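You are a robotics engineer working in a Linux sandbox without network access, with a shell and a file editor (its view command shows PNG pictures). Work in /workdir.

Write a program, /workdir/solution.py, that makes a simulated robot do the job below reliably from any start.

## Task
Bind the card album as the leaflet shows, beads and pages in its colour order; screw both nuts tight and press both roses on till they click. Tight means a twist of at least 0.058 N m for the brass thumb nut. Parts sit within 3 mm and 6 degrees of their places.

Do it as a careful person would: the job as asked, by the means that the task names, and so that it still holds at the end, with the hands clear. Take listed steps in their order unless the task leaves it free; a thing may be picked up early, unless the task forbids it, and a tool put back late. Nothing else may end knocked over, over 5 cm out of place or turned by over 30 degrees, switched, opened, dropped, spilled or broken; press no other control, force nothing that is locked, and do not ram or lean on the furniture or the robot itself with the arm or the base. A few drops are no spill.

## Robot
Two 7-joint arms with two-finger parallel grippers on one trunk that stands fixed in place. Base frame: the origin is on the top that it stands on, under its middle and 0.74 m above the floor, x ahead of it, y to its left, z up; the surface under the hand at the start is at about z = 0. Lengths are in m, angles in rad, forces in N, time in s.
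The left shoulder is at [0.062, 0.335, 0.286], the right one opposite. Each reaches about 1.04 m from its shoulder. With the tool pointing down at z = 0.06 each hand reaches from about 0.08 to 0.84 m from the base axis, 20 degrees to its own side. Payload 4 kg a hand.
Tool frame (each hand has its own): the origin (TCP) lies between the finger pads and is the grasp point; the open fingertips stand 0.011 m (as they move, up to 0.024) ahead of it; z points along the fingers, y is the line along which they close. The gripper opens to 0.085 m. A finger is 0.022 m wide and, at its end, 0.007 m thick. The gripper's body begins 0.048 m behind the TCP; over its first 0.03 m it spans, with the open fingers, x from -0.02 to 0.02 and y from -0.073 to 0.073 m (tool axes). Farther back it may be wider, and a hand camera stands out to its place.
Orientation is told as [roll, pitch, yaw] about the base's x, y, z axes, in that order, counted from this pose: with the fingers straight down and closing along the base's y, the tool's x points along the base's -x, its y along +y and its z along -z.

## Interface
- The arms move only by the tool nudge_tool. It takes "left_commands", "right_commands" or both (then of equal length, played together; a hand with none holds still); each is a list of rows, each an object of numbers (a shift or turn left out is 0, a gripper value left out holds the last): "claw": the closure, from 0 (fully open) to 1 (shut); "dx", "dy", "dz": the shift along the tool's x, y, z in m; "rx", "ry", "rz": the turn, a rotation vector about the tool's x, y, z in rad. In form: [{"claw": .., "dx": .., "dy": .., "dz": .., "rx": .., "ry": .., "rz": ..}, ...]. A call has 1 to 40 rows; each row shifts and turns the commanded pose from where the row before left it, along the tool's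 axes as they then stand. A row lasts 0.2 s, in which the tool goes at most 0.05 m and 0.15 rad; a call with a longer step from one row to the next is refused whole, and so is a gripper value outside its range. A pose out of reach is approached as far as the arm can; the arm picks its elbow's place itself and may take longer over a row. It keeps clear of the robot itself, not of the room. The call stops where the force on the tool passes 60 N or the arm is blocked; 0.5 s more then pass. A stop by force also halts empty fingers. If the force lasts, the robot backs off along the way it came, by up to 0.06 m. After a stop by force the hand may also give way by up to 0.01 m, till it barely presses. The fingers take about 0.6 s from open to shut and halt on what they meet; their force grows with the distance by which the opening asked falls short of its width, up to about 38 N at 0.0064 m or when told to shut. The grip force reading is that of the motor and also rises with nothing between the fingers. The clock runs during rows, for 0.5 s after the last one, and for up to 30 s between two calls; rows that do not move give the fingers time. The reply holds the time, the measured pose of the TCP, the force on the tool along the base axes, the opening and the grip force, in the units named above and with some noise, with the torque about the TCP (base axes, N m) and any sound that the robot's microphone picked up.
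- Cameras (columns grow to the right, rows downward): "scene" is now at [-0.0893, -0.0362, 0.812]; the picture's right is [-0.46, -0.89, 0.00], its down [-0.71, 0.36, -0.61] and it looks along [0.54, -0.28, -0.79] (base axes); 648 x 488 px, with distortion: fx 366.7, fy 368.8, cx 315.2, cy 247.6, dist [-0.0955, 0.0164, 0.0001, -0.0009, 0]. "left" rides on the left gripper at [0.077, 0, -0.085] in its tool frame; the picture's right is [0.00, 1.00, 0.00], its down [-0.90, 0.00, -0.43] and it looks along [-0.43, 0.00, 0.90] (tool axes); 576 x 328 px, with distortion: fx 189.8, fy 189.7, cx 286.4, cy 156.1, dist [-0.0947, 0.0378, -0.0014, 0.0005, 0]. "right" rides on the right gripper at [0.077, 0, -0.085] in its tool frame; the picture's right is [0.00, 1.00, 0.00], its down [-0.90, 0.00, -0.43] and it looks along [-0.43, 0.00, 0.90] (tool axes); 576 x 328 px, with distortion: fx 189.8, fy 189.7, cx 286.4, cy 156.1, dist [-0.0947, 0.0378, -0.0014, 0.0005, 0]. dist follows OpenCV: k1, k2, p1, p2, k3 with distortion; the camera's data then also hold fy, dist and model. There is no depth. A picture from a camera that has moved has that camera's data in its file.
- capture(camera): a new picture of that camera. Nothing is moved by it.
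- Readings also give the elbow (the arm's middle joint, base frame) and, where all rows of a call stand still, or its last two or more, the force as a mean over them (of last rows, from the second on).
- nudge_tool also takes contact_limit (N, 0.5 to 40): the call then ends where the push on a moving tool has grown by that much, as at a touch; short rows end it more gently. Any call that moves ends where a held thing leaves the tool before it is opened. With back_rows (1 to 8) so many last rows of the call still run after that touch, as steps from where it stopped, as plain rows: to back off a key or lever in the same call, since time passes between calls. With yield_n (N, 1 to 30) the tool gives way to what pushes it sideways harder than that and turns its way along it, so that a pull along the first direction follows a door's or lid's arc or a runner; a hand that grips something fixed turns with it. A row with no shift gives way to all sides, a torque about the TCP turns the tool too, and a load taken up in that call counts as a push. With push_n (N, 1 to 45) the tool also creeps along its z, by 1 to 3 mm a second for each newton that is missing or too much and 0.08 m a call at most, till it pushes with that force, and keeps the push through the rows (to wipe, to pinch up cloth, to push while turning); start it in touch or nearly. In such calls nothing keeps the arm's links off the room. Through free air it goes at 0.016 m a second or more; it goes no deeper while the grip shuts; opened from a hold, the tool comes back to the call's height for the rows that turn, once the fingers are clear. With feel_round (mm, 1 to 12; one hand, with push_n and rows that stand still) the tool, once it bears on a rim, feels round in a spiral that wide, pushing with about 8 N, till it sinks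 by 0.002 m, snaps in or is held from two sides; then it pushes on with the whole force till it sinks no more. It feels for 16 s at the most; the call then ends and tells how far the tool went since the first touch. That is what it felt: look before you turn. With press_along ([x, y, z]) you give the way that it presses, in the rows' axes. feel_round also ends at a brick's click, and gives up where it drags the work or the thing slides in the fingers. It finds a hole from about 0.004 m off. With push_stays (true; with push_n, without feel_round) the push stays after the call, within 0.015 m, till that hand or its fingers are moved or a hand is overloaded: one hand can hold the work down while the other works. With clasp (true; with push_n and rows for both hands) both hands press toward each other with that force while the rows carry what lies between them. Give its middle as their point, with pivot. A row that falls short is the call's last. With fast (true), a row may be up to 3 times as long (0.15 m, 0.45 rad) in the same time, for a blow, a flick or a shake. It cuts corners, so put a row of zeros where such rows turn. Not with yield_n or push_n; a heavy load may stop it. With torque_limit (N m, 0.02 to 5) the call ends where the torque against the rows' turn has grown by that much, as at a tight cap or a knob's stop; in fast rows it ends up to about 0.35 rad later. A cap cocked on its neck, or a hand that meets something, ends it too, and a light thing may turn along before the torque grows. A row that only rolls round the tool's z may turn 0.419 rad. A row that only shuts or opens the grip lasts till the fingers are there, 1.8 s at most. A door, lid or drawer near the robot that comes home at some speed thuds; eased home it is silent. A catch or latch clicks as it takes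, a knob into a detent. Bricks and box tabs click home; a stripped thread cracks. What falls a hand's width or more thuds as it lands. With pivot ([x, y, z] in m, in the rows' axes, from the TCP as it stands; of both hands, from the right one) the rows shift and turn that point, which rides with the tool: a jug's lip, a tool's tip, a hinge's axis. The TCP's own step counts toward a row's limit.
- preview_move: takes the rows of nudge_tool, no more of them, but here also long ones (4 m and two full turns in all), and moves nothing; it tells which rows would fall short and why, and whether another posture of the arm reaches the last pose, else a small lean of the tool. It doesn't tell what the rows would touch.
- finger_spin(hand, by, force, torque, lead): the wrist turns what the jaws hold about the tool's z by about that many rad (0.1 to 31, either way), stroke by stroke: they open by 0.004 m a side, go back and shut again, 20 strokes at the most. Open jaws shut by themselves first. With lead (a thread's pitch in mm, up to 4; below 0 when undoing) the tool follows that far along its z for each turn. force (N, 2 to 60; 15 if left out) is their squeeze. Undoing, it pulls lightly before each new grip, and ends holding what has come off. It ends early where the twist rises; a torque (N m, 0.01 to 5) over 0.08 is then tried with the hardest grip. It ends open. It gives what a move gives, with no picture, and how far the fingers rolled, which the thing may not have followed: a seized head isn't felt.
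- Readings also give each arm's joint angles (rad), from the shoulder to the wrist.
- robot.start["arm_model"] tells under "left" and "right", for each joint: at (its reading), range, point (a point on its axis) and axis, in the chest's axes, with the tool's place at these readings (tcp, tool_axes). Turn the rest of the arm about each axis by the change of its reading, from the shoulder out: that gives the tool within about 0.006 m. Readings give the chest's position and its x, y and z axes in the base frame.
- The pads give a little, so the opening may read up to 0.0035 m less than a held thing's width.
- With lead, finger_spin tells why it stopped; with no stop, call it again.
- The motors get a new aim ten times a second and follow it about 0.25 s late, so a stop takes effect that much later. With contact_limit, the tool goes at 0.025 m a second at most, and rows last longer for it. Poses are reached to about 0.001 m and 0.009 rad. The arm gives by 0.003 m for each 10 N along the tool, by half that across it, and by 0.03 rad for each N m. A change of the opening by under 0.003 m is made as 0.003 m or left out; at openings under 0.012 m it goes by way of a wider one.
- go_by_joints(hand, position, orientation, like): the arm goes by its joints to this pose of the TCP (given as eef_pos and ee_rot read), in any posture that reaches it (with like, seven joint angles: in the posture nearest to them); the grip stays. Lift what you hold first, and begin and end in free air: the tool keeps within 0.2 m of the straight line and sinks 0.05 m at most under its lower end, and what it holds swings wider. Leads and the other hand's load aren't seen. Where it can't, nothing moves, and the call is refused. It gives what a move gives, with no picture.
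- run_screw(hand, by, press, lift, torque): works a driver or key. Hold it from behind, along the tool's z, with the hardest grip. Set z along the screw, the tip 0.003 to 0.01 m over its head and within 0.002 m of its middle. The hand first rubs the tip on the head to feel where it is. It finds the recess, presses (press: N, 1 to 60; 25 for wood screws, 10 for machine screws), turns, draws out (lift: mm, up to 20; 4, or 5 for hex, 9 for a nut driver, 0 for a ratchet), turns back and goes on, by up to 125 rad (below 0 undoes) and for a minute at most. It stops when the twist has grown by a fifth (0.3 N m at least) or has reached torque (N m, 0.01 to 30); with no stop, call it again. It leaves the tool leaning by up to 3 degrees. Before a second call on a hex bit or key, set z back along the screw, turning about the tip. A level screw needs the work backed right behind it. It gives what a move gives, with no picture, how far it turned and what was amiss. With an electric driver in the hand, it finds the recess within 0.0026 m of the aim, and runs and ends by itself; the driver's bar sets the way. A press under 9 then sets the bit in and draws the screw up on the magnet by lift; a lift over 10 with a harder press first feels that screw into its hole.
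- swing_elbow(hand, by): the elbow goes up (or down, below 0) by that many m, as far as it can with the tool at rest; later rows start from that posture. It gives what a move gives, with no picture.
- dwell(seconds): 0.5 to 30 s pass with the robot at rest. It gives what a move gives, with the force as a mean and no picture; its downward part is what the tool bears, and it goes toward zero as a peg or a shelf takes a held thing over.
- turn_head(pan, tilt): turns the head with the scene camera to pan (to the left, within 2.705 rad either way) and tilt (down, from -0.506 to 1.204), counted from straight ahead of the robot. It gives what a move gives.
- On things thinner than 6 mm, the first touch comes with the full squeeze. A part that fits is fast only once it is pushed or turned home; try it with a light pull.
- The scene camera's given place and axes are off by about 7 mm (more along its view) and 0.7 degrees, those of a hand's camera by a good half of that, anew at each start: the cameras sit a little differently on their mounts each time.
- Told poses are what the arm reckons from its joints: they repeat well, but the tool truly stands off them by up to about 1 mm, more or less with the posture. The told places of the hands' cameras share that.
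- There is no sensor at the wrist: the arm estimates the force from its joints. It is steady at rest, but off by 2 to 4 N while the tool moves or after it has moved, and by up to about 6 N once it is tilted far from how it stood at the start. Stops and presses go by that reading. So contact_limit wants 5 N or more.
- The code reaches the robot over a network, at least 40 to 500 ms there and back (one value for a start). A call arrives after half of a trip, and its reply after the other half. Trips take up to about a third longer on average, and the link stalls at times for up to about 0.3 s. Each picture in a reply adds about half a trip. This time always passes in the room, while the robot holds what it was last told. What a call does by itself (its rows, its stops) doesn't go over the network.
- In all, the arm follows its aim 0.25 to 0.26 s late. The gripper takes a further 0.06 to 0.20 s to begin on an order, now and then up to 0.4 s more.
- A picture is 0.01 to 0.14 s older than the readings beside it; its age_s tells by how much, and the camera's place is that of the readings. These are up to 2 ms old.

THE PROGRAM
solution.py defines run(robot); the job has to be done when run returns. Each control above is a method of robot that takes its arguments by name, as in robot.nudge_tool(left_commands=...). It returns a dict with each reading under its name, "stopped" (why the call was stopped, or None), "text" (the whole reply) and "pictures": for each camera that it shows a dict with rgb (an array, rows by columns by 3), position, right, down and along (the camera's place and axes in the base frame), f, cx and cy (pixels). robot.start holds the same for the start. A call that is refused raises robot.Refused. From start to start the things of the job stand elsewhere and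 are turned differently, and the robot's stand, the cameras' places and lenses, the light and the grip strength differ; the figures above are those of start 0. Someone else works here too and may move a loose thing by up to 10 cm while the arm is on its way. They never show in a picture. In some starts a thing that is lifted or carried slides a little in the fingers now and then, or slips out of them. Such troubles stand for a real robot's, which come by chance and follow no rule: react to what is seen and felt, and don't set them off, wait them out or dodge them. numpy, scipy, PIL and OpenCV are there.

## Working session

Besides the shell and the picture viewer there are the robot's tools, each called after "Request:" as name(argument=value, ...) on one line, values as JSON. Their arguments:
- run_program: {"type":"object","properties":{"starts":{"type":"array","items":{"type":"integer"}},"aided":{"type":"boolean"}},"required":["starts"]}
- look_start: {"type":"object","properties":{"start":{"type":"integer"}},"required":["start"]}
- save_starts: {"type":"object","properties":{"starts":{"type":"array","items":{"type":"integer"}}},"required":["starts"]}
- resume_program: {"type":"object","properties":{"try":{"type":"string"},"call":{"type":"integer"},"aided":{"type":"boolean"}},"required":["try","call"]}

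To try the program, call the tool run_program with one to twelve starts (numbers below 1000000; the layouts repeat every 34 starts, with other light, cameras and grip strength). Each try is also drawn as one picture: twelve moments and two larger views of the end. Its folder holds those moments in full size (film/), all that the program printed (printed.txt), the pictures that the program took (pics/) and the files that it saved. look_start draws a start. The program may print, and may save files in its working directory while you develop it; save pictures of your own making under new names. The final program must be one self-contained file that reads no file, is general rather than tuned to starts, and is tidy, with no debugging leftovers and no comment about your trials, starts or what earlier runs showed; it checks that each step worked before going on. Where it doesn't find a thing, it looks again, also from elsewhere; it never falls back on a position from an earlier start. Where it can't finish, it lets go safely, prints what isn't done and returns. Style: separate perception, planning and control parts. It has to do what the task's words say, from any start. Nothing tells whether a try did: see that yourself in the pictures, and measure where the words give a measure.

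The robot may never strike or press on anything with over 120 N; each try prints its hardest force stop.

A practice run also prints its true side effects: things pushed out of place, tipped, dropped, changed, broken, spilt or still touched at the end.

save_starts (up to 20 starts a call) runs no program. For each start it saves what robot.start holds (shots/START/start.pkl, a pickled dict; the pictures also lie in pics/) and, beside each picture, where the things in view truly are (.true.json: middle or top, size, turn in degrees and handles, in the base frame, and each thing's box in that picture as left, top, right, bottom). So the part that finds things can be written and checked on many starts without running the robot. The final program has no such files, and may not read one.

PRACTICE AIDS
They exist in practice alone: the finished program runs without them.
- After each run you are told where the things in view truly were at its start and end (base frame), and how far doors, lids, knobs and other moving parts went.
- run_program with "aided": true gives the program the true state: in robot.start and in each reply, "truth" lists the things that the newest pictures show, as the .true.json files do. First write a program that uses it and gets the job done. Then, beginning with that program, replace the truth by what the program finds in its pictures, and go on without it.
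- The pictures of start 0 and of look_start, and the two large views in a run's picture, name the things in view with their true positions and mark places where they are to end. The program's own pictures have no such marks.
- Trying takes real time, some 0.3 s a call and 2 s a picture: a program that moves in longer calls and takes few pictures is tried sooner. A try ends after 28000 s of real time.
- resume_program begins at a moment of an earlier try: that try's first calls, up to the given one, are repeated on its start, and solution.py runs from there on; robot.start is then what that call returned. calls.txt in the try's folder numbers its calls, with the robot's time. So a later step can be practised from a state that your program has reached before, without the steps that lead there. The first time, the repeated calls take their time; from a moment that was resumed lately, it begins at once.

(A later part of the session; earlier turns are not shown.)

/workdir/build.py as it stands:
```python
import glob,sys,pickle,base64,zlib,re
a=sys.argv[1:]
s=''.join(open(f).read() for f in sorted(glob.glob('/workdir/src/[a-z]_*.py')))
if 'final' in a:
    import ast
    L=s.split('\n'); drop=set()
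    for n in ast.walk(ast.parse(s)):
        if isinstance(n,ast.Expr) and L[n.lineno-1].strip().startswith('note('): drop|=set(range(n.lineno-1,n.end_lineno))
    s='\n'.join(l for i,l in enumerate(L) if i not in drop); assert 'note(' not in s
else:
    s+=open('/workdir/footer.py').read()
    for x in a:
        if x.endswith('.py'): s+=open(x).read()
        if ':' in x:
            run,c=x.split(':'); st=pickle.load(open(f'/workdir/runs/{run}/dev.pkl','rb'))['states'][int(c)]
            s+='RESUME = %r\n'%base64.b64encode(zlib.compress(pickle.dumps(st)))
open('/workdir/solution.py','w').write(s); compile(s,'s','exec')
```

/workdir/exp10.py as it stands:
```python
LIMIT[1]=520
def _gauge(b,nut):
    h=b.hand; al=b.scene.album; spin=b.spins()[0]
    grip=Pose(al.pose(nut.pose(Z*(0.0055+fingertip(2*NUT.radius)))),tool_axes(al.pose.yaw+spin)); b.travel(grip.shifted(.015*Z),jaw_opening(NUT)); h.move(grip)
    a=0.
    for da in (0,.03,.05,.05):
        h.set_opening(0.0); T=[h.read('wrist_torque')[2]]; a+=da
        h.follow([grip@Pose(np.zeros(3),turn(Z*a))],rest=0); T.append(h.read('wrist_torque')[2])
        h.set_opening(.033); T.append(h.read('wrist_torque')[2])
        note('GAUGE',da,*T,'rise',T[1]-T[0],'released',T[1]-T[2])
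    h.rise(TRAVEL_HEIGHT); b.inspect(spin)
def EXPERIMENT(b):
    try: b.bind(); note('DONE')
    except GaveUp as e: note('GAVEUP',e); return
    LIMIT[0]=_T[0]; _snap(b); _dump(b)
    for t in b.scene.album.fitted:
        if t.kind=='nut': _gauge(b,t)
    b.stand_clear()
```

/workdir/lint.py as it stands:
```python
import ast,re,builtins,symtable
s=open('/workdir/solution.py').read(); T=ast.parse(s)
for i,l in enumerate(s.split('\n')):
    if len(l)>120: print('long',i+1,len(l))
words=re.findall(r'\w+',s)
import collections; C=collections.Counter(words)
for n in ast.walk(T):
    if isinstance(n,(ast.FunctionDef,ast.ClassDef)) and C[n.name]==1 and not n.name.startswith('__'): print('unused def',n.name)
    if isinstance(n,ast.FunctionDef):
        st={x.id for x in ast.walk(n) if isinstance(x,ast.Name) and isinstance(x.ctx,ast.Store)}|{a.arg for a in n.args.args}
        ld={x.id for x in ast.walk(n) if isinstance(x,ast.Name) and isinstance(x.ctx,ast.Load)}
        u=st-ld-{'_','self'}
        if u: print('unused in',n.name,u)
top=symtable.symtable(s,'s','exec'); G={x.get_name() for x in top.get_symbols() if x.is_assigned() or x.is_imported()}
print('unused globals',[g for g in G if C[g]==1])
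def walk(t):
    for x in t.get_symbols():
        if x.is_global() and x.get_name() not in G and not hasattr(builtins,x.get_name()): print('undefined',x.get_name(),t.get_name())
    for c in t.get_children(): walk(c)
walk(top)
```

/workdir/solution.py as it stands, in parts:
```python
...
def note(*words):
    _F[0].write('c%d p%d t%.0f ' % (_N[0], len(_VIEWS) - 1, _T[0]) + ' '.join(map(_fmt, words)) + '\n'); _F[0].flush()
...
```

```bash
cd /workdir; cat a.txt | cut -c1-170 | grep -v "nut', 2), ('pink bead', 6), ('rose', 2), ('white bead', 4)" | head -70; for s in 690 703; do echo == $s; awk '/DROP/{f=1} f{print} /RECOVERED/{f=0}' runs/030_start$s/notes.txt | cut -c1-170; done
```

```text
multiprocessing.pool.RemoteTraceback: 
"""
Traceback (most recent call last):
  File "/workdir/t50.py", line 6, in job
    p=Pics(name); vs=[p.view(n) for n in p.ns[1:8]]; table=find_table(vs,p.boards)
  File "/workdir/t36.py", line 8, in __init__
    vs=[s.view(n) for n in s.ns[1:8]]; s.gains=colour_gains(vs); vs=[s.view(n) for n in s.ns[1:8]]
                                               ~~~~~~~~~~~~^^^^
  File "/workdir/src/c_view.py", line 21, in colour_gains
    shades = np.vstack([chroma(view.rgb[(view.clear > 0) & (view.rgb[..., 1] > 35)][::7]) for view in views])
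ValueError: need at least one array to concatenate
"""

The above exception was the direct cause of the following exception:

Traceback (most recent call last):
  File "/workdir/t50.py", line 21, in <module>
    for r in Pool(2).imap(job,names): print('\n'.join(r),flush=True)
             ~~~~~~~~~~~~^^^^^^^^^^^
ValueError: need at least one array to concatenate
== 690
c78 p20 t149 DROP green page [-0.0009  0.0278  0.    ] [ 0.5997 -0.1008  0.1388]
c80 p20 t151 lost green page [ 0.5992 -0.1012  0.1401]
c80 p20 t151 search
c96 p28 t185 examined green page [ 0.5816 -0.1193  0.046 ] 33.451 0.833
c96 p28 t185 bring near green page 20.000 [-0. 10.  0.]
c98 p29 t190 hover [-0.6949  0.1481  0.3516] 0.848 0.936
c100 p29 t193 gripped 0.021 [ 42.72 -18.93  15.97] [ 42.81 -18.96  16.16]
c106 p29 t210 RECOVERED green page
c118 p32 t243 DROP green page [ 0.0071 -0.0137  0.    ] [ 0.6151 -0.1675  0.1391]
c120 p32 t246 lost green page [ 0.6152 -0.1676  0.1388]
c120 p32 t246 search
c136 p40 t281 examined green page [ 0.6392 -0.1097  0.0197] 1.411 0.907
c136 p40 t281 bring near green page 0.000 [0. 0. 0.]
c138 p41 t284 hover [0.656  0.0695 0.1396] 0.877 0.479
c140 p41 t288 gripped 0.021 [-11.63  36.73  29.73] [-11.62  36.62  30.45]
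c143 p41 t293   stop: nudge_tool stopped in row 4 (right hand): the force on the tool changed by as muc [0.7113, -0.1674, 0.036] [-0.6, -1.0, 1.5]
c145 p41 t296 RECOVERED green page
c229 p61 t437 DROP blue page [ 0.0087 -0.0372  0.    ] [ 0.6158 -0.1919  0.1359]
c231 p61 t440 lost blue page [ 0.6157 -0.1927  0.1358]
c231 p61 t440 search
c247 p69 t472 examined blue page [ 0.588  -0.1949  0.0268] 11.848 0.892
c247 p69 t472 bring near blue page -70.000 [0. 0. 0.]
c249 p70 t475 hover [ 0.6137 -0.5266  0.2158] 0.883 0.920
c251 p70 t479 gripped 0.022 [ 28.58 -34.03  27.73] [ 28.43 -33.84  27.04]
c256 p70 t488 RECOVERED blue page
c266 p73 t507 DROP blue page [-0.0856 -0.0394  0.    ] [ 0.5214 -0.1913  0.1511]
c268 p73 t510 lost blue page [ 0.521  -0.1908  0.1509]
c268 p73 t510 search
c284 p81 t540 examined blue page [ 0.489 -0.188  0.053] 49.244 0.892
c284 p81 t540 bring near blue page 160.000 [-0. 30.  0.]
c286 p82 t544 hover [ 0.0987  0.3764 -0.1726] 0.879 0.625
c288 p82 t548 gripped 0.022 [-25.19  10.2   41.54] [-25.3   10.27  41.23]
c289 p82 t549   stop: nudge_tool stopped in row 3 (right hand): the held thing left the tool; the comma [0.4936, -0.177, 0.1919] [0.6, 0.5, -2.1]
c289 p82 t549 lost blue page [ 0.4936 -0.177   0.1919]
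c289 p82 t549 search
c289 p82 t549 straighten [ 1.12  0.37  0.65  2.05  0.4   0.49 -1.22] -0.241
c292 p82 t556 straightened [-0.53  0.57 -1.18  1.55  0.53  1.39 -0.43] 0.647
c308 p90 t596 examined blue page [ 0.5109 -0.2069  0.0564] 58.527 0.775
c308 p90 t596 bring near blue page -80.000 [-0. 58.  0.]
c310 p91 t602 hover [0.2648 0.2818 0.0922] 0.818 0.601
c312 p91 t606 gripped 0.022 [ -9.23 -36.07  28.45] [ -9.25 -36.28  26.99]
c317 p91 t616 RECOVERED blue page
c385 p109 t726 DROP yellow page [-0.0304  0.0197  0.    ] [ 0.5777 -0.1273  0.1422]
c387 p109 t729 lost yellow page [ 0.5779 -0.1269  0.1426]
c387 p109 t729 search
c403 p117 t760 examined yellow page [ 0.5414 -0.1318  0.0728] 25.538 0.839
c403 p117 t760 bring near yellow page 0.000 [0. 0. 0.]
c405 p118 t762 hover [0.0205 0.227  0.1553] 0.837 0.920
c407 p118 t766 gripped 0.021 [47.1  -4.95 12.96] [47.12 -5.   13.  ]
c412 p118 t773 RECOVERED yellow page
c422 p121 t786 DROP yellow page [ 0.0404 -0.0103  0.    ] [ 0.645  -0.1456  0.1328]
c424 p121 t789 lost yellow page [ 0.6452 -0.146   0.1322]
c424 p121 t789 search
c440 p129 t825 examined yellow page [ 0.6392 -0.1549  0.0339] 27.001 0.886
c440 p129 t825 bring near yellow page 0.000 [0. 0. 0.]
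c442 p130 t831 hover [ 0.0249 -0.2783 -0.0392] 0.228 0.954
c447 p132 t846 examined yellow page [ 0.6801 -0.1581  0.0227] 15.151 0.911
c447 p132 t846 bring near yellow page 0.000 [  0. -20.   0.]
c449 p133 t850 hover [1.46 0.63 0.25] 0.845 0.887
c451 p133 t854 gripped 0.022 [44.51 -8.85  8.2 ] [44.54 -8.66  8.25]
c456 p133 t862 RECOVERED yellow page
c535 p153 t977 DROP purple page [ 0.0472 -0.0247  0.    ] [ 0.653  -0.1629  0.1381]
c537 p153 t980 lost purple page [ 0.653  -0.1632  0.1374]
c537 p153 t980 search
c553 p161 t1009 examined purple page [ 0.6462 -0.171   0.0389] 32.283 0.820
c553 p161 t1009 bring near purple page 0.000 [0. 0. 0.]
c556 p162 t1020 hover [0.6133 0.0497 0.1272] 0.786 0.976
c558 p162 t1024 gripped 0.022 [ 44.18 -11.3    6.54] [ 44.22 -10.42   6.59]
c563 p162 t1033 RECOVERED purple page
c573 p165 t1047 DROP purple page [-0.0168 -0.036   0.    ] [ 0.5887 -0.1724  0.1301]
c575 p165 t1050 lost purple page [ 0.5888 -0.1728  0.13  ]
c575 p165 t1050 search
c591 p173 t1079 examined purple page [ 0.5781 -0.2378  0.0374] 28.022 0.892
c591 p173 t1079 bring near purple page 100.000 [  0. -30.   0.]
c593 p174 t1087 hover [-0.799   0.9826  0.0738] 0.890 0.878
c595 p174 t1091 gripped 0.022 [ 8.53 37.03 28.51] [ 8.57 36.17 29.49]
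c600 p174 t1098 RECOVERED purple page
c699 p201 t1262 DROP front cover [ 0.0023 -0.0179  0.    ] [ 0.6103 -0.1634  0.13  ]
c701 p201 t1264 lost front cover [ 0.6109 -0.1633  0.1299]
c701 p201 t1264 search
c717 p209 t1291 examined front cover [ 0.5746 -0.1714  0.0744] 11.258 0.812
c717 p209 t1291 bring near front cover -40.000 [0. 0. 0.]
c719 p210 t1296 hover [ 0.8285 -0.0073  0.1076] 0.863 0.933
c721 p210 t1300 gripped 0.021 [ 31.5  -29.61  26.76] [ 31.31 -29.51  25.82]
c724 p210 t1304   stop: nudge_tool stopped in row 4 (right hand): the force on the tool changed by as muc [0.6144, -0.2972, 0.0415] [0.2, -0.3, -0.6]
c726 p210 t1307 RECOVERED front cover
c757 p222 t1360 DROP front cover [0.0291 0.0427 0.    ] [ 0.6333 -0.093   0.1323]
c759 p222 t1362 lost front cover [ 0.6334 -0.0926  0.1325]
c759 p222 t1362 search
c773 p229 t1386 search
c789 p237 t1416 examined front cover [ 0.5957 -0.0739  0.0447] 39.486 0.822
c789 p237 t1416 bring near front cover -90.000 [ -0. -10.   0.]
c791 p238 t1419 hover [-0.0683  0.3105 -0.145 ] 0.881 0.683
c793 p238 t1422 gripped 0.022 [-24.01 -36.19  24.04] [-24.46 -36.5   24.84]
c798 p238 t1431 RECOVERED front cover
== 703
c77 p20 t144 DROP green page [ 0.0064 -0.0278  0.    ] [ 0.5987 -0.1526  0.1391]
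c79 p20 t147 lost green page [ 0.5986 -0.1528  0.1383]
c79 p20 t147 search
c95 p28 t180 examined green page [ 0.5752 -0.1613  0.0207] 8.878 0.910
c97 p29 t184 examined pink bead [ 0.6871 -0.2001  0.006 ] 0.000 0.884
c97 p29 t184 bring near pink bead 0.000 [0. 0. 0.]
c99 p30 t187 hover [-0.1073  0.6961 -0.0043] 0.826 1.000
c99 p30 t187 flank [0.46 0.12]
c101 p30 t191 gripped 0.017 [-0.24  0.   25.71] [-0.24  0.65 25.71]
c108 p31 t200 examined green page [ 0.5753 -0.1617  0.0208] 8.992 0.878
c108 p31 t200 bring near green page -70.000 [-0. 10.  0.]
c110 p32 t203 hover [-0.094  -0.0934 -0.0493] 0.884 0.702
c112 p32 t207 gripped 0.022 [-12.07 -36.3   29.87] [-12.06 -36.72  29.44]
c117 p32 t219 RECOVERED green page
c127 p35 t248 DROP green page [0.0148 0.0478 0.    ] [ 0.6089 -0.082   0.1368]
c129 p35 t251 lost green page [ 0.6091 -0.0819  0.136 ]
c129 p35 t251 search
c145 p43 t280 examined green page [ 0.5839 -0.0971  0.0157] 9.555 0.883
c145 p43 t280 bring near green page -80.000 [0. 0. 0.]
c147 p44 t286 hover [ 0.2305  0.2248 -0.0151] 0.893 0.697
c149 p44 t289 gripped 0.022 [-17.14 -35.85  27.24] [-17.19 -35.26  27.6 ]
c154 p44 t302 RECOVERED green page
c233 p64 t431 DROP blue page [-0.0211  0.0499  0.    ] [ 0.5759 -0.0864  0.1476]
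c235 p64 t433 lost blue page [ 0.5748 -0.0857  0.147 ]
c235 p64 t433 search
c251 p72 t465 examined blue page [ 0.5434 -0.0966  0.0568] 35.958 0.819
c251 p72 t465 bring near blue page 40.000 [ 0. 10.  0.]
c253 p73 t472 hover [-0.7043  0.6633  0.0473] 0.803 0.936
c255 p73 t475 gripped 0.022 [44.1  13.43 14.15] [44.14 13.76 14.22]
c256 p73 t476   stop: nudge_tool stopped in row 3 (right hand): the held thing left the tool; the comma [0.5861, -0.0755, 0.1526] [-0.1, 0.2, -0.7]
c256 p73 t476 lost blue page [ 0.5861 -0.0755  0.1526]
c256 p73 t476 search
c256 p73 t476 straighten [ 0.09  1.28 -1.5   0.9   1.25  1.86  2.83] 1.405
c258 p73 t480 straightened [-0.55  0.59 -1.23  1.55  0.56  1.41  2.4 ] 0.688
c276 p82 t513 examined blue page [ 0.5356 -0.0774  0.0521] 50.142 0.849
c276 p82 t513 bring near blue page 110.000 [ 0. 30.  0.]
c278 p83 t522 hover [-1.22 -0.15 -0.16] 0.826 0.881
c280 p83 t525 gripped 0.022 [19.29 36.93 27.05] [18.67 37.2  25.34]
c283 p83 t531   stop: nudge_tool stopped in row 4 (right hand): the force on the tool changed by as muc [0.3793, -0.2334, 0.0399] [-0.3, 0.3, -0.2]
c285 p83 t533 RECOVERED blue page
c295 p86 t553 DROP blue page [-0.0395 -0.0089  0.    ] [ 0.553  -0.1343  0.136 ]
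c297 p86 t556 lost blue page [ 0.5528 -0.1338  0.136 ]
c297 p86 t556 search
c313 p94 t588 examined blue page [ 0.5384 -0.1492  0.0635] 40.223 0.743
c313 p94 t588 bring near blue page 10.000 [-0. 20.  0.]
c315 p95 t594 hover [-0.6442  0.2789  0.0417] 0.775 0.934
c317 p95 t597 gripped 0.022 [ 47.35 -10.04  17.67] [47.52 -9.16 18.13]
c322 p95 t607 RECOVERED blue page
c398 p116 t718 DROP yellow page [0.0128 0.0101 0.    ] [ 0.6068 -0.1169  0.1521]
c400 p116 t720 lost yellow page [ 0.606  -0.1162  0.1537]
c400 p116 t720 search
c416 p124 t750 examined yellow page [ 0.5869 -0.1364  0.0463] 0.634 0.902
c416 p124 t750 bring near yellow page 0.000 [0. 0. 0.]
c418 p125 t752 hover [ 0.229   0.1512 -0.1259] 0.870 0.904
c420 p125 t756 gripped 0.022 [ 31.89 -21.97  28.24] [ 31.89 -22.    28.16]
c423 p125 t761   stop: nudge_tool stopped in row 4 (right hand): the force on the tool changed by as muc [0.4409, -0.1138, 0.0358] [-1.5, -1.5, 0.2]
c425 p125 t764 RECOVERED yellow page
c435 p128 t776 DROP yellow page [-0.0892  0.03    0.    ] [ 0.501  -0.0936  0.1511]
c437 p128 t779 lost yellow page [ 0.5013 -0.0937  0.1508]
c437 p128 t779 search
c453 p136 t815 examined yellow page [ 0.4788 -0.1166  0.0513] 46.822 0.895
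c453 p136 t815 bring near yellow page -160.000 [ 0. 40.  0.]
c455 p137 t822 hover [ 0.2229 -0.5183 -0.151 ] 0.794 0.619
c457 p137 t826 gripped 0.022 [-28.44  14.11  33.32] [-28.34  13.28  34.16]
c462 p137 t836 RECOVERED yellow page
c547 p157 t982 DROP purple page [-0.0645  0.0374  0.    ] [ 0.5339 -0.1011  0.1302]
c549 p157 t984 lost purple page [ 0.5341 -0.1015  0.1304]
c549 p157 t984 search
c549 p157 t984 straighten [-0.16  1.26 -1.58  1.45  1.27  1.61  1.79] 1.412
c551 p157 t988 straightened [-0.55  0.59 -1.23  1.55  0.56  1.4   2.02] 0.682
c567 p165 t1016 examined purple page [ 0.4823 -0.1224  0.0514] 47.269 0.882
c567 p165 t1016 bring near purple page 10.000 [  0. -20.   0.]
c569 p166 t1020 hover [0.2153 0.4641 0.0328] 0.842 0.904
c571 p166 t1024 gripped 0.022 [ 18.65 -12.54  46.01] [ 18.52 -12.67  46.27]
c576 p166 t1032 RECOVERED purple page
c586 p169 t1045 DROP purple page [0.0214 0.0054 0.    ] [ 0.6196 -0.1322  0.1413]
c588 p169 t1048 lost purple page [ 0.6194 -0.1327  0.1412]
c588 p169 t1048 search
c604 p177 t1074 examined purple page [ 0.6474 -0.1462  0.0365] 29.095 0.773
c604 p177 t1074 bring near purple page 0.000 [0. 0. 0.]
c606 p178 t1081 hover [0.7065 0.6564 0.1924] 0.792 0.988
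c608 p178 t1084 gripped 0.022 [ 43.89 -12.29  11.84] [ 43.88 -11.46  11.81]
c609 p178 t1086   stop: nudge_tool stopped in row 3 (right hand): the held thing left the tool; the comma [0.6927, -0.133, 0.1389] [-1.0, -0.5, 0.2]
c609 p178 t1086 lost purple page [ 0.6927 -0.133   0.1389]
c609 p178 t1086 search
c625 p186 t1112 examined purple page [ 0.6552 -0.1443  0.0343] 26.960 0.781
c625 p186 t1112 bring near purple page 0.000 [0. 0. 0.]
c627 p187 t1120 hover [0.7206 0.609  0.1546] 0.823 0.976
c629 p187 t1123 gripped 0.022 [ 43.61 -13.83  13.85] [ 43.46 -13.6   13.57]
c634 p187 t1133 RECOVERED purple page
c702 p205 t1224 DROP front cover [0.0406 0.0093 0.    ] [ 0.6316 -0.1144  0.1535]
c704 p205 t1227 lost front cover [ 0.6309 -0.1141  0.1525]
c704 p205 t1227 search
c720 p213 t1257 examined front cover [ 0.6458 -0.1225  0.0432] 37.171 0.760
c720 p213 t1257 bring near front cover 0.000 [0. 0. 0.]
c722 p214 t1260 hover [-0.2747  0.2312  0.1078] 0.726 1.000
c724 p214 t1264 gripped 0.022 [ 43.73 -12.44   5.67] [ 43.72 -11.12   5.66]
c729 p214 t1272 RECOVERED front cover
c739 p217 t1286 DROP front cover [-0.015  -0.0392  0.    ] [ 0.5838 -0.177   0.1391]
c741 p217 t1289 lost front cover [ 0.5837 -0.1768  0.138 ]
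c741 p217 t1289 search
c757 p225 t1318 examined front cover [ 0.5548 -0.2273  0.0447] 41.100 0.752
c757 p225 t1318 bring near front cover -90.000 [ 0. 40.  0.]
c759 p226 t1328 hover [ 0.1831 -0.577  -0.0929] 0.801 0.708
c761 p226 t1331 gripped 0.022 [-10.48 -36.12  30.73] [-10.49 -37.06  30.14]
c762 p226 t1332   stop: nudge_tool stopped in row 4 (right hand): the held thing left the tool; the comma [0.5906, -0.2386, 0.1657] [-2.6, 2.8, -0.6]
c762 p226 t1332 lost front cover [ 0.5906 -0.2386  0.1657]
c762 p226 t1332 search
c778 p234 t1365 examined front cover [ 0.5714 -0.224   0.0431] 39.219 0.811
c778 p234 t1365 bring near front cover -80.000 [ 0. 40.  0.]
c780 p235 t1370 hover [ 0.1124 -0.1744 -0.0869] 0.865 0.708
c782 p235 t1374 gripped 0.022 [ -7.9  -36.44  31.71] [ -7.9  -37.1   31.79]
c787 p235 t1382 RECOVERED front cover
```

```bash
cd /workdir; sed -i 's/02\[589\]/02[89]/' t50.py; OMP_NUM_THREADS=1 timeout 400 python t50.py > a.txt 2>&1; cut -c1-170 a.txt | grep -v "nut', 2), ('pink bead', 6), ('rose', 2), ('white bead', 4)" | head -70; for s in 690 703; do echo == $s; awk '/DROP/{f=1} !f{print} /RECOVERED/{f=0}' runs/030_start$s/notes.txt | grep -E "search|lost|missed|caught|REFUSED|fell|False|Trace|end;|bring" | cut -c1-150; done
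```

```text
028_start630 [('nut', 1), ('pink bead', 6), ('rose', 3), ('white bead', 4)]
== 690
c60 p17 t109 bring near green page 0.000 [  0. -30.   0.]
c211 p58 t396 bring near blue page 0.000 [ 0. 10.  0.]
c518 p150 t949 bring near purple page 0.000 [  0. -30.   0.]
c613 p179 t1119 posts 0.745 False
c648 p187 t1181 bring near pink bead 0.000 [0. 0. 0.]
c677 p192 t1220 search
c735 p213 t1319 lost front cover [ 0.6127 -0.2961  0.131 ]
c735 p213 t1319 search
c811 p243 t1448 posts 0.676 False
c822 p246 t1463 end; cpu 197.103
== 703
c60 p17 t109 bring near green page 0.000 [  0. -20.   0.]
c216 p61 t404 bring near blue page 0.000 [ 0. 10.  0.]
c530 p154 t956 bring near purple page 0.000 [  0. -30.   0.]
c800 p240 t1398 posts 0.701 False
c811 p243 t1412 end; cpu 190.255
```

```bash
cd /workdir; grep -E "^c6[4-9][0-9] " runs/030_start690/notes.txt | cut -c1-170; python build.py final; python lint.py; python mock.py | grep done; awk 'length>120' solution.py | head; diff <(cat runs/029_start690/solution.py) solution.py | grep '^>' | cut -c1-125
```

```text
c646 p186 t1178 album True [-0.1686 -0.1612  0.    ] 0.043 0.652
c646 p186 t1178 seated pink bead [-0.09  0.07 -1.2 ] [-0. -0. -0.] 0.822
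c646 p186 t1178 ===== pink bead 1
c648 p187 t1181 examined pink bead [ 0.7283 -0.3833  0.006 ] 0.000 0.876
c648 p187 t1181 bring near pink bead 0.000 [0. 0. 0.]
c650 p188 t1183 hover [-0.0144  0.2081 -0.0344] 0.833 1.000
c652 p188 t1186 gripped 0.017 [ 0.42 -0.   25.66] [ 0.42  0.43 25.66]
c655 p188 t1191   stop: nudge_tool stopped in row 4 (right hand): the force on the tool changed by as muc [0.7325, -0.3474, 0.0322] [0.1, 1.4, 1.0]
c659 p189 t1195 examined pink bead [ 0.7317 -0.3476  0.006 ] 0.000 0.918
c661 p190 t1197 hover [ 0.316  -0.0715 -0.0072] 0.863 1.000
c661 p190 t1197 flank [0.45 0.09]
c663 p190 t1200 gripped 0.017 [ 0.07  0.   25.72] [ 0.07  0.47 25.72]
c666 p191 t1204 held [ 0.0877 -0.0911  0.4626] [-0. -0.  0.] 0.485
c666 p191 t1204 posts 0.479 True
c669 p191 t1208 lined up [-0.2687 -0.4085 -0.1852] [-2.   -0.   -0.89]
c677 p192 t1220 album True [0.3594 0.0992 0.    ] 0.015 0.624
c677 p192 t1220 seated pink bead [-0.53  0.01 -1.7 ] [ 0. -0. -0.] 0.812
c677 p192 t1220 ===== front cover 0
c677 p192 t1220 search
c693 p200 t1248 examined front cover [ 0.5664 -0.313   0.0056] 0.287 0.858
c695 p201 t1255 hover [0.7319 0.4191 0.0168] 0.858 0.915
c697 p201 t1258 gripped 0.022 [ 36.6  -12.09  29.89] [ 36.6  -11.96  29.96]
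c699 p201 t1262 DROP front cover [ 0.0023 -0.0179  0.    ] [ 0.6103 -0.1634  0.13  ]
unused in square_candidates {'score'}
unused globals []
undefined self top
undefined boards top
undefined thing top
done 98
> def along_ray(eye, points, height):
>     """Where the rays from the eye through points are at this height."""
>     return eye + (points - eye) * (height - eye[2]) / (points[..., 2:] - eye[2])
>     def poses_showing(self, points, pixels):
>         """The poses of a flat thing at which these points of it would show at these pixels."""
>         matrix = np.vstack([np.c_[np.diag(self.focal), self.middle], Z])
>         _, turns, shifts, _ = cv2.solvePnPGeneric(points, pixels, matrix, self.distortion, flags=cv2.SOLVEPNP_IPPE)
>         return [self.camera @ Pose(shift[:, 0], turn(vector[:, 0])) for vector, shift in zip(turns, shifts)]
> 
>     @property
>     def is_aloft(self):
>         """Whether it lies on or against something tall."""
>         return self.middle[2] > 0.025
> 
>         top, tiles = self.shape.height, 1 if self.pose.tilt < 0.03 else 8 if self.pose.tilt < 0.3 else 40
> def quadrilaterals(mask):
>     """The corners of the large patches of a mask that are about four-sided, anticlockwise in the picture."""
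>     found = []
>     for contour in cv2.findContours(mask.astype(np.uint8), cv2.RETR_LIST, cv2.CHAIN_APPROX_SIMPLE)[0]:
>         hull = cv2.convexHull(contour, clockwise=True)
>         if cv2.contourArea(hull) > 600:
>             outlines = (cv2.approxPolyDP(hull, tolerance, True) for tolerance in (2, 3, 5, 8, 12))
>             found += [corners[:, 0].astype(float) for corners in outlines if len(corners) == 4][:1]
>     return found
> 
> 
> def find_fallen_board(view, kind):
>     """A board of this kind that lies face up at any height and tilt, found by its rim or its inlay; or None."""
>     shape, (x, y) = SHAPES[kind], BOARD_HALF
>     shade = next(shade for name, shade in SHADES.items() if kind.endswith(name))
>     off_shade, lightness = np.linalg.norm(chroma(view.rgb) - shade, axis=2), view.rgb.min(2)
>     patches = [(off_shade < limit, (-x, x, -y, y)) for limit in (0.06, 0.09, 0.13, 0.18, 0.25)]
>     patches += [(lightness > level, shape.inlay) for level in np.geomspace(50, 230, 12)]
>     poses = [pose for mask, rectangle in patches for corners in quadrilaterals(mask * view.clear) for first in range(4)
>              for pose in view.poses_showing(corners_of(*rectangle, shape.height), np.roll(corners, first, 0))
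>              if pose.R[2, 2] > 0.3 and -0.02 < pose.p[2] < 0.12 and kind in boards_by_margin(view, pose)]
>     poses = [fit_pose([view], shape, pose, slack(0.005, 0.005, 0.1, 0.05), (4, 3, 2, 1.5))
>              for pose in sorted(poses, key=lambda pose: -support([view], shape, pose))[:6]]
>     fits = [Thing(kind, pose, support([view], shape, pose)) for pose in poses if view.outline(shape, pose)[3] > 0.7]
>     return max((fit for fit in fits if fit.score > 0.72), key=lambda fit: fit.score, default=None)
> 
> 
>     wood_like = np.linalg.norm(chroma(ground.rgb) - table.shades[1], axis=2) < 0.15
>     on_mat = table.off_mat(along_ray(ground.eye, ground.points, MAT_TOP)) < -0.005
>     filled = binary_fill_holes(strange | wood_like & on_mat & bare)
>     solid = cv2.morphologyEx(filled.astype(np.uint8), cv2.MORPH_OPEN, disc(3))
> def outline_shows(view, part):
>     """Whether a small part's edges show near its place, however little its colour stands out."""
>     return best_shift(view, part.shape, part.pose, lattice(*[np.linspace(-0.0045, 0.0045, 9)] * 2, [0.0]))[0] > 0.6
> 
> 
>     def block(self):
>         """The corners of the stack of its boards, with a margin."""
>         return self.pose(lattice(*zip(-BOARD_HALF - 0.003, BOARD_HALF + 0.003), [0, self.level()]))
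> 
>         width = SHEET_HALF_WIDTH + 0.005
>         return bodies + [self.album.block(),
>             elif twin or in_plain_sight(view, thing.middle, 0.02, covered) and not outline_shows(view, thing):
>             faced = steepness(view, board.middle, board.pose.R[:, 2]) < 0.9
>             if faced and view.outline(board.shape, board.pose)[3] > 0.55:
>         if search:
>             self.seek_boards(view)
> 
>     def seek_boards(self, view):
>         """Adds the boards that lie about level on the table, and any missing one that has fallen against something."""
>         for board in find_boards(view, least=0.4):
>         known = bound + [thing.kind for thing in self.loose]
>         for kind in [kind for kind, shape in SHAPES.items() if isinstance(shape, Board) and kind not in known]:
>             fallen = find_fallen_board(view, kind)
>             if fallen and np.linalg.norm(fallen.middle - self.open_boards()[0].middle) > 0.007:
>                 self.loose.append(fallen)
> def steepness(view, point, normal=Z):
>     """The angle from a surface's normal at which the camera sees a point of it."""
>     return np.arccos(unit(view.camera.p - point) @ normal)
> LAST_LOOK = 0.022 * Z  # from a grasp to where the hand stops for a last look
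> def landings(thing, axis_in_tool):
>     """The leans at which to set down a thing that sits so in the hand, as (cost, lean), the best first."""
>     levelling = np.clip(np.arctan2(axis_in_tool[0], -axis_in_tool[2]), -0.6, 1.17)
>     ends = levelling + np.linspace(-0.04, 0.04, 5) if is_board else LEANS
>         height = max([TRAVEL_HEIGHT] + [thing.pose(underside(thing.shape))[:, 2].max() + 0.05
>                                         for thing in self.scene.loose])
>         high_start, high_goal = (pose.at_height(max(pose.p[2], height)) for pose in (start, goal))
>         hub = np.array([0.5, middle, height])
>         """Poses of the tool that take the thing, if barely then by the very tips; the best first."""
>                 grasp, axis = Pose(places[best], axes), pose.R[:, 2] @ axes
>                 sight = np.linspace(middle + handle.radius * axes[:, 0], grasp(CAMERA_IN_TOOL) + LAST_LOOK, 30)[8:]
>                 found.append((cost + landings(thing, axis)[0][0] + 0.6 * (relief.clearance(sight) < 0), grasp))
>         return [grasp for _, grasp in sorted(found, key=lambda found: found[0])]
>         self.random, self.losses = np.random.default_rng(), 0
>         """The best grasp that the arm can get to, or None."""
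>         return next((grasp for grasp in grasps[:25] + grasps[25::8] if self.route(grasp)), None)
>         heights = np.array([TRAVEL_HEIGHT, 0.17]) + thing.is_aloft * thing.middle[2]
>         poses = (viewpoint(axes, thing.middle, height, upward) for axes in choices for height in heights)
>         if not self.travel(grasp.shifted(LAST_LOOK), jaw_opening(shape)):
>         album = self.scene.album
>         on_album = outside_rectangle(album.pose.inverse()(thing.middle), BOARD_HALF) < 0
>         view = hand.look().without([] if on_album or thing.is_aloft else [album.block()])
>         clear = max(TRAVEL_HEIGHT, grasp.p[2] + 0.095 - thing.pose(underside(shape))[:, 2].min())
>             hand.rise(clear)
>                 hand.rise(clear)
>         hand.rise(clear)
>         """Looks for a thing that was lost at this place, and takes it off whatever it has fallen on."""
>         self.losses += 1
>         if self.losses > 20:
>             raise GaveUp(f"things keep slipping from the fingers, last the {kind}")
>         if isinstance(SHAPES[kind], Board):
>             self.take_down_board(kind)
>         else:
>             self.take_part_off_board(kind, place)
> 
>     def take_down_board(self, kind):
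>         """Sees to it that a fallen board lies on the table, clear of the album."""
>         for _ in range(7):
>             board = next((thing for thing in self.scene.loose if thing.kind == kind), None)
>             if board is None:
>                 self.search()
>             elif not board.is_aloft and np.linalg.norm((board.middle - self.scene.album.pose.p)[:2]) > 0.12:
>                 return
>             elif board := self.examine(board, None):
>                 self.bring_near(board)
>         raise GaveUp(f"the {kind} has fallen where it can't be taken")
> 
>     def take_part_off_board(self, kind, place):
>         """Sets a small part on the mat if it has fallen on a board near this place."""
>         for board in self.scene.open_boards():
>     def parking(self, reserved):
>         """Where to set down the held thing; off the reserved places if it can be."""
>         ends = [end for _, end in landings(held, held.pose.R[:, 2])[:4]]
>     def set_down(self, reserved=()):
>         """Puts the held thing on a free place of the mat, as near to flat as the grip allows."""
>         hand, held, parking = self.hand, self.held, self.parking(reserved)
>     def make_room(self, board, in_hand):
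>         lean, start = landings(board, in_hand.R[:, 2])[0][1], self.hand.command
>             part = self.examine(part, self.first_grasp(part))
>         grasp = self.first_grasp(thing) or self.first_grasp(thing, barely=True)
>             if self.make_room(thing, grasp.inverse() @ thing.pose):
>             self.set_down(reserved)
>                 grasp = None if again or searches else self.upright_grasp(thing, spins) or self.first_grasp(thing)
>             return self.first_grasp(thing, YAWS, [0.0])
>         grasps = (self.first_grasp(thing, [thing.pose.yaw + spin], [0.0]) for spin in spins)
>                 self.set_down()
>                 self.set_down()
```

```bash
cd /workdir; python - <<'E'
import glob
for p in ('020','022','025','028','029'):
    print(p,sorted(int(d.split('start')[1])%34 for d in glob.glob(f'runs/{p}_start*')))
u={int(d.split('start')[1])%34 for d in glob.glob('runs/02[89]_start*')}; print([748+L for L in range(34) if L not in u], 748%34, max(int(d.split('start')[1]) for d in glob.glob('runs/*_start*')))
E
ls shots | tr '\n' ' '; cp solution.py /tmp/final_031.py; rm -rf src_031; cp -r src src_031; grep -c "note(" solution.py
```

```text
020 [3, 4, 12, 14, 15, 20, 22, 25, 30, 31, 32, 33]
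022 [0, 1, 4, 6, 7, 8, 9, 10, 16, 17, 23, 24]
025 [3, 4, 7, 12, 14, 15, 20, 24, 25, 30, 32, 33]
028 [2, 3, 5, 7, 11, 13, 18, 19, 21, 26, 27, 28]
029 [0, 1, 6, 8, 9, 10, 16, 17, 22, 23, 29, 31]
[752, 760, 762, 763, 768, 772, 773, 778, 780, 781] 0 711
0 1 10 11 12 13 14 15 16 17 18 19 2 20 21 22 23 24 25 26 27 28 29 3 30 31 32 33 34 35 36 4 5 6 68 69 7 70 8 9 0
```

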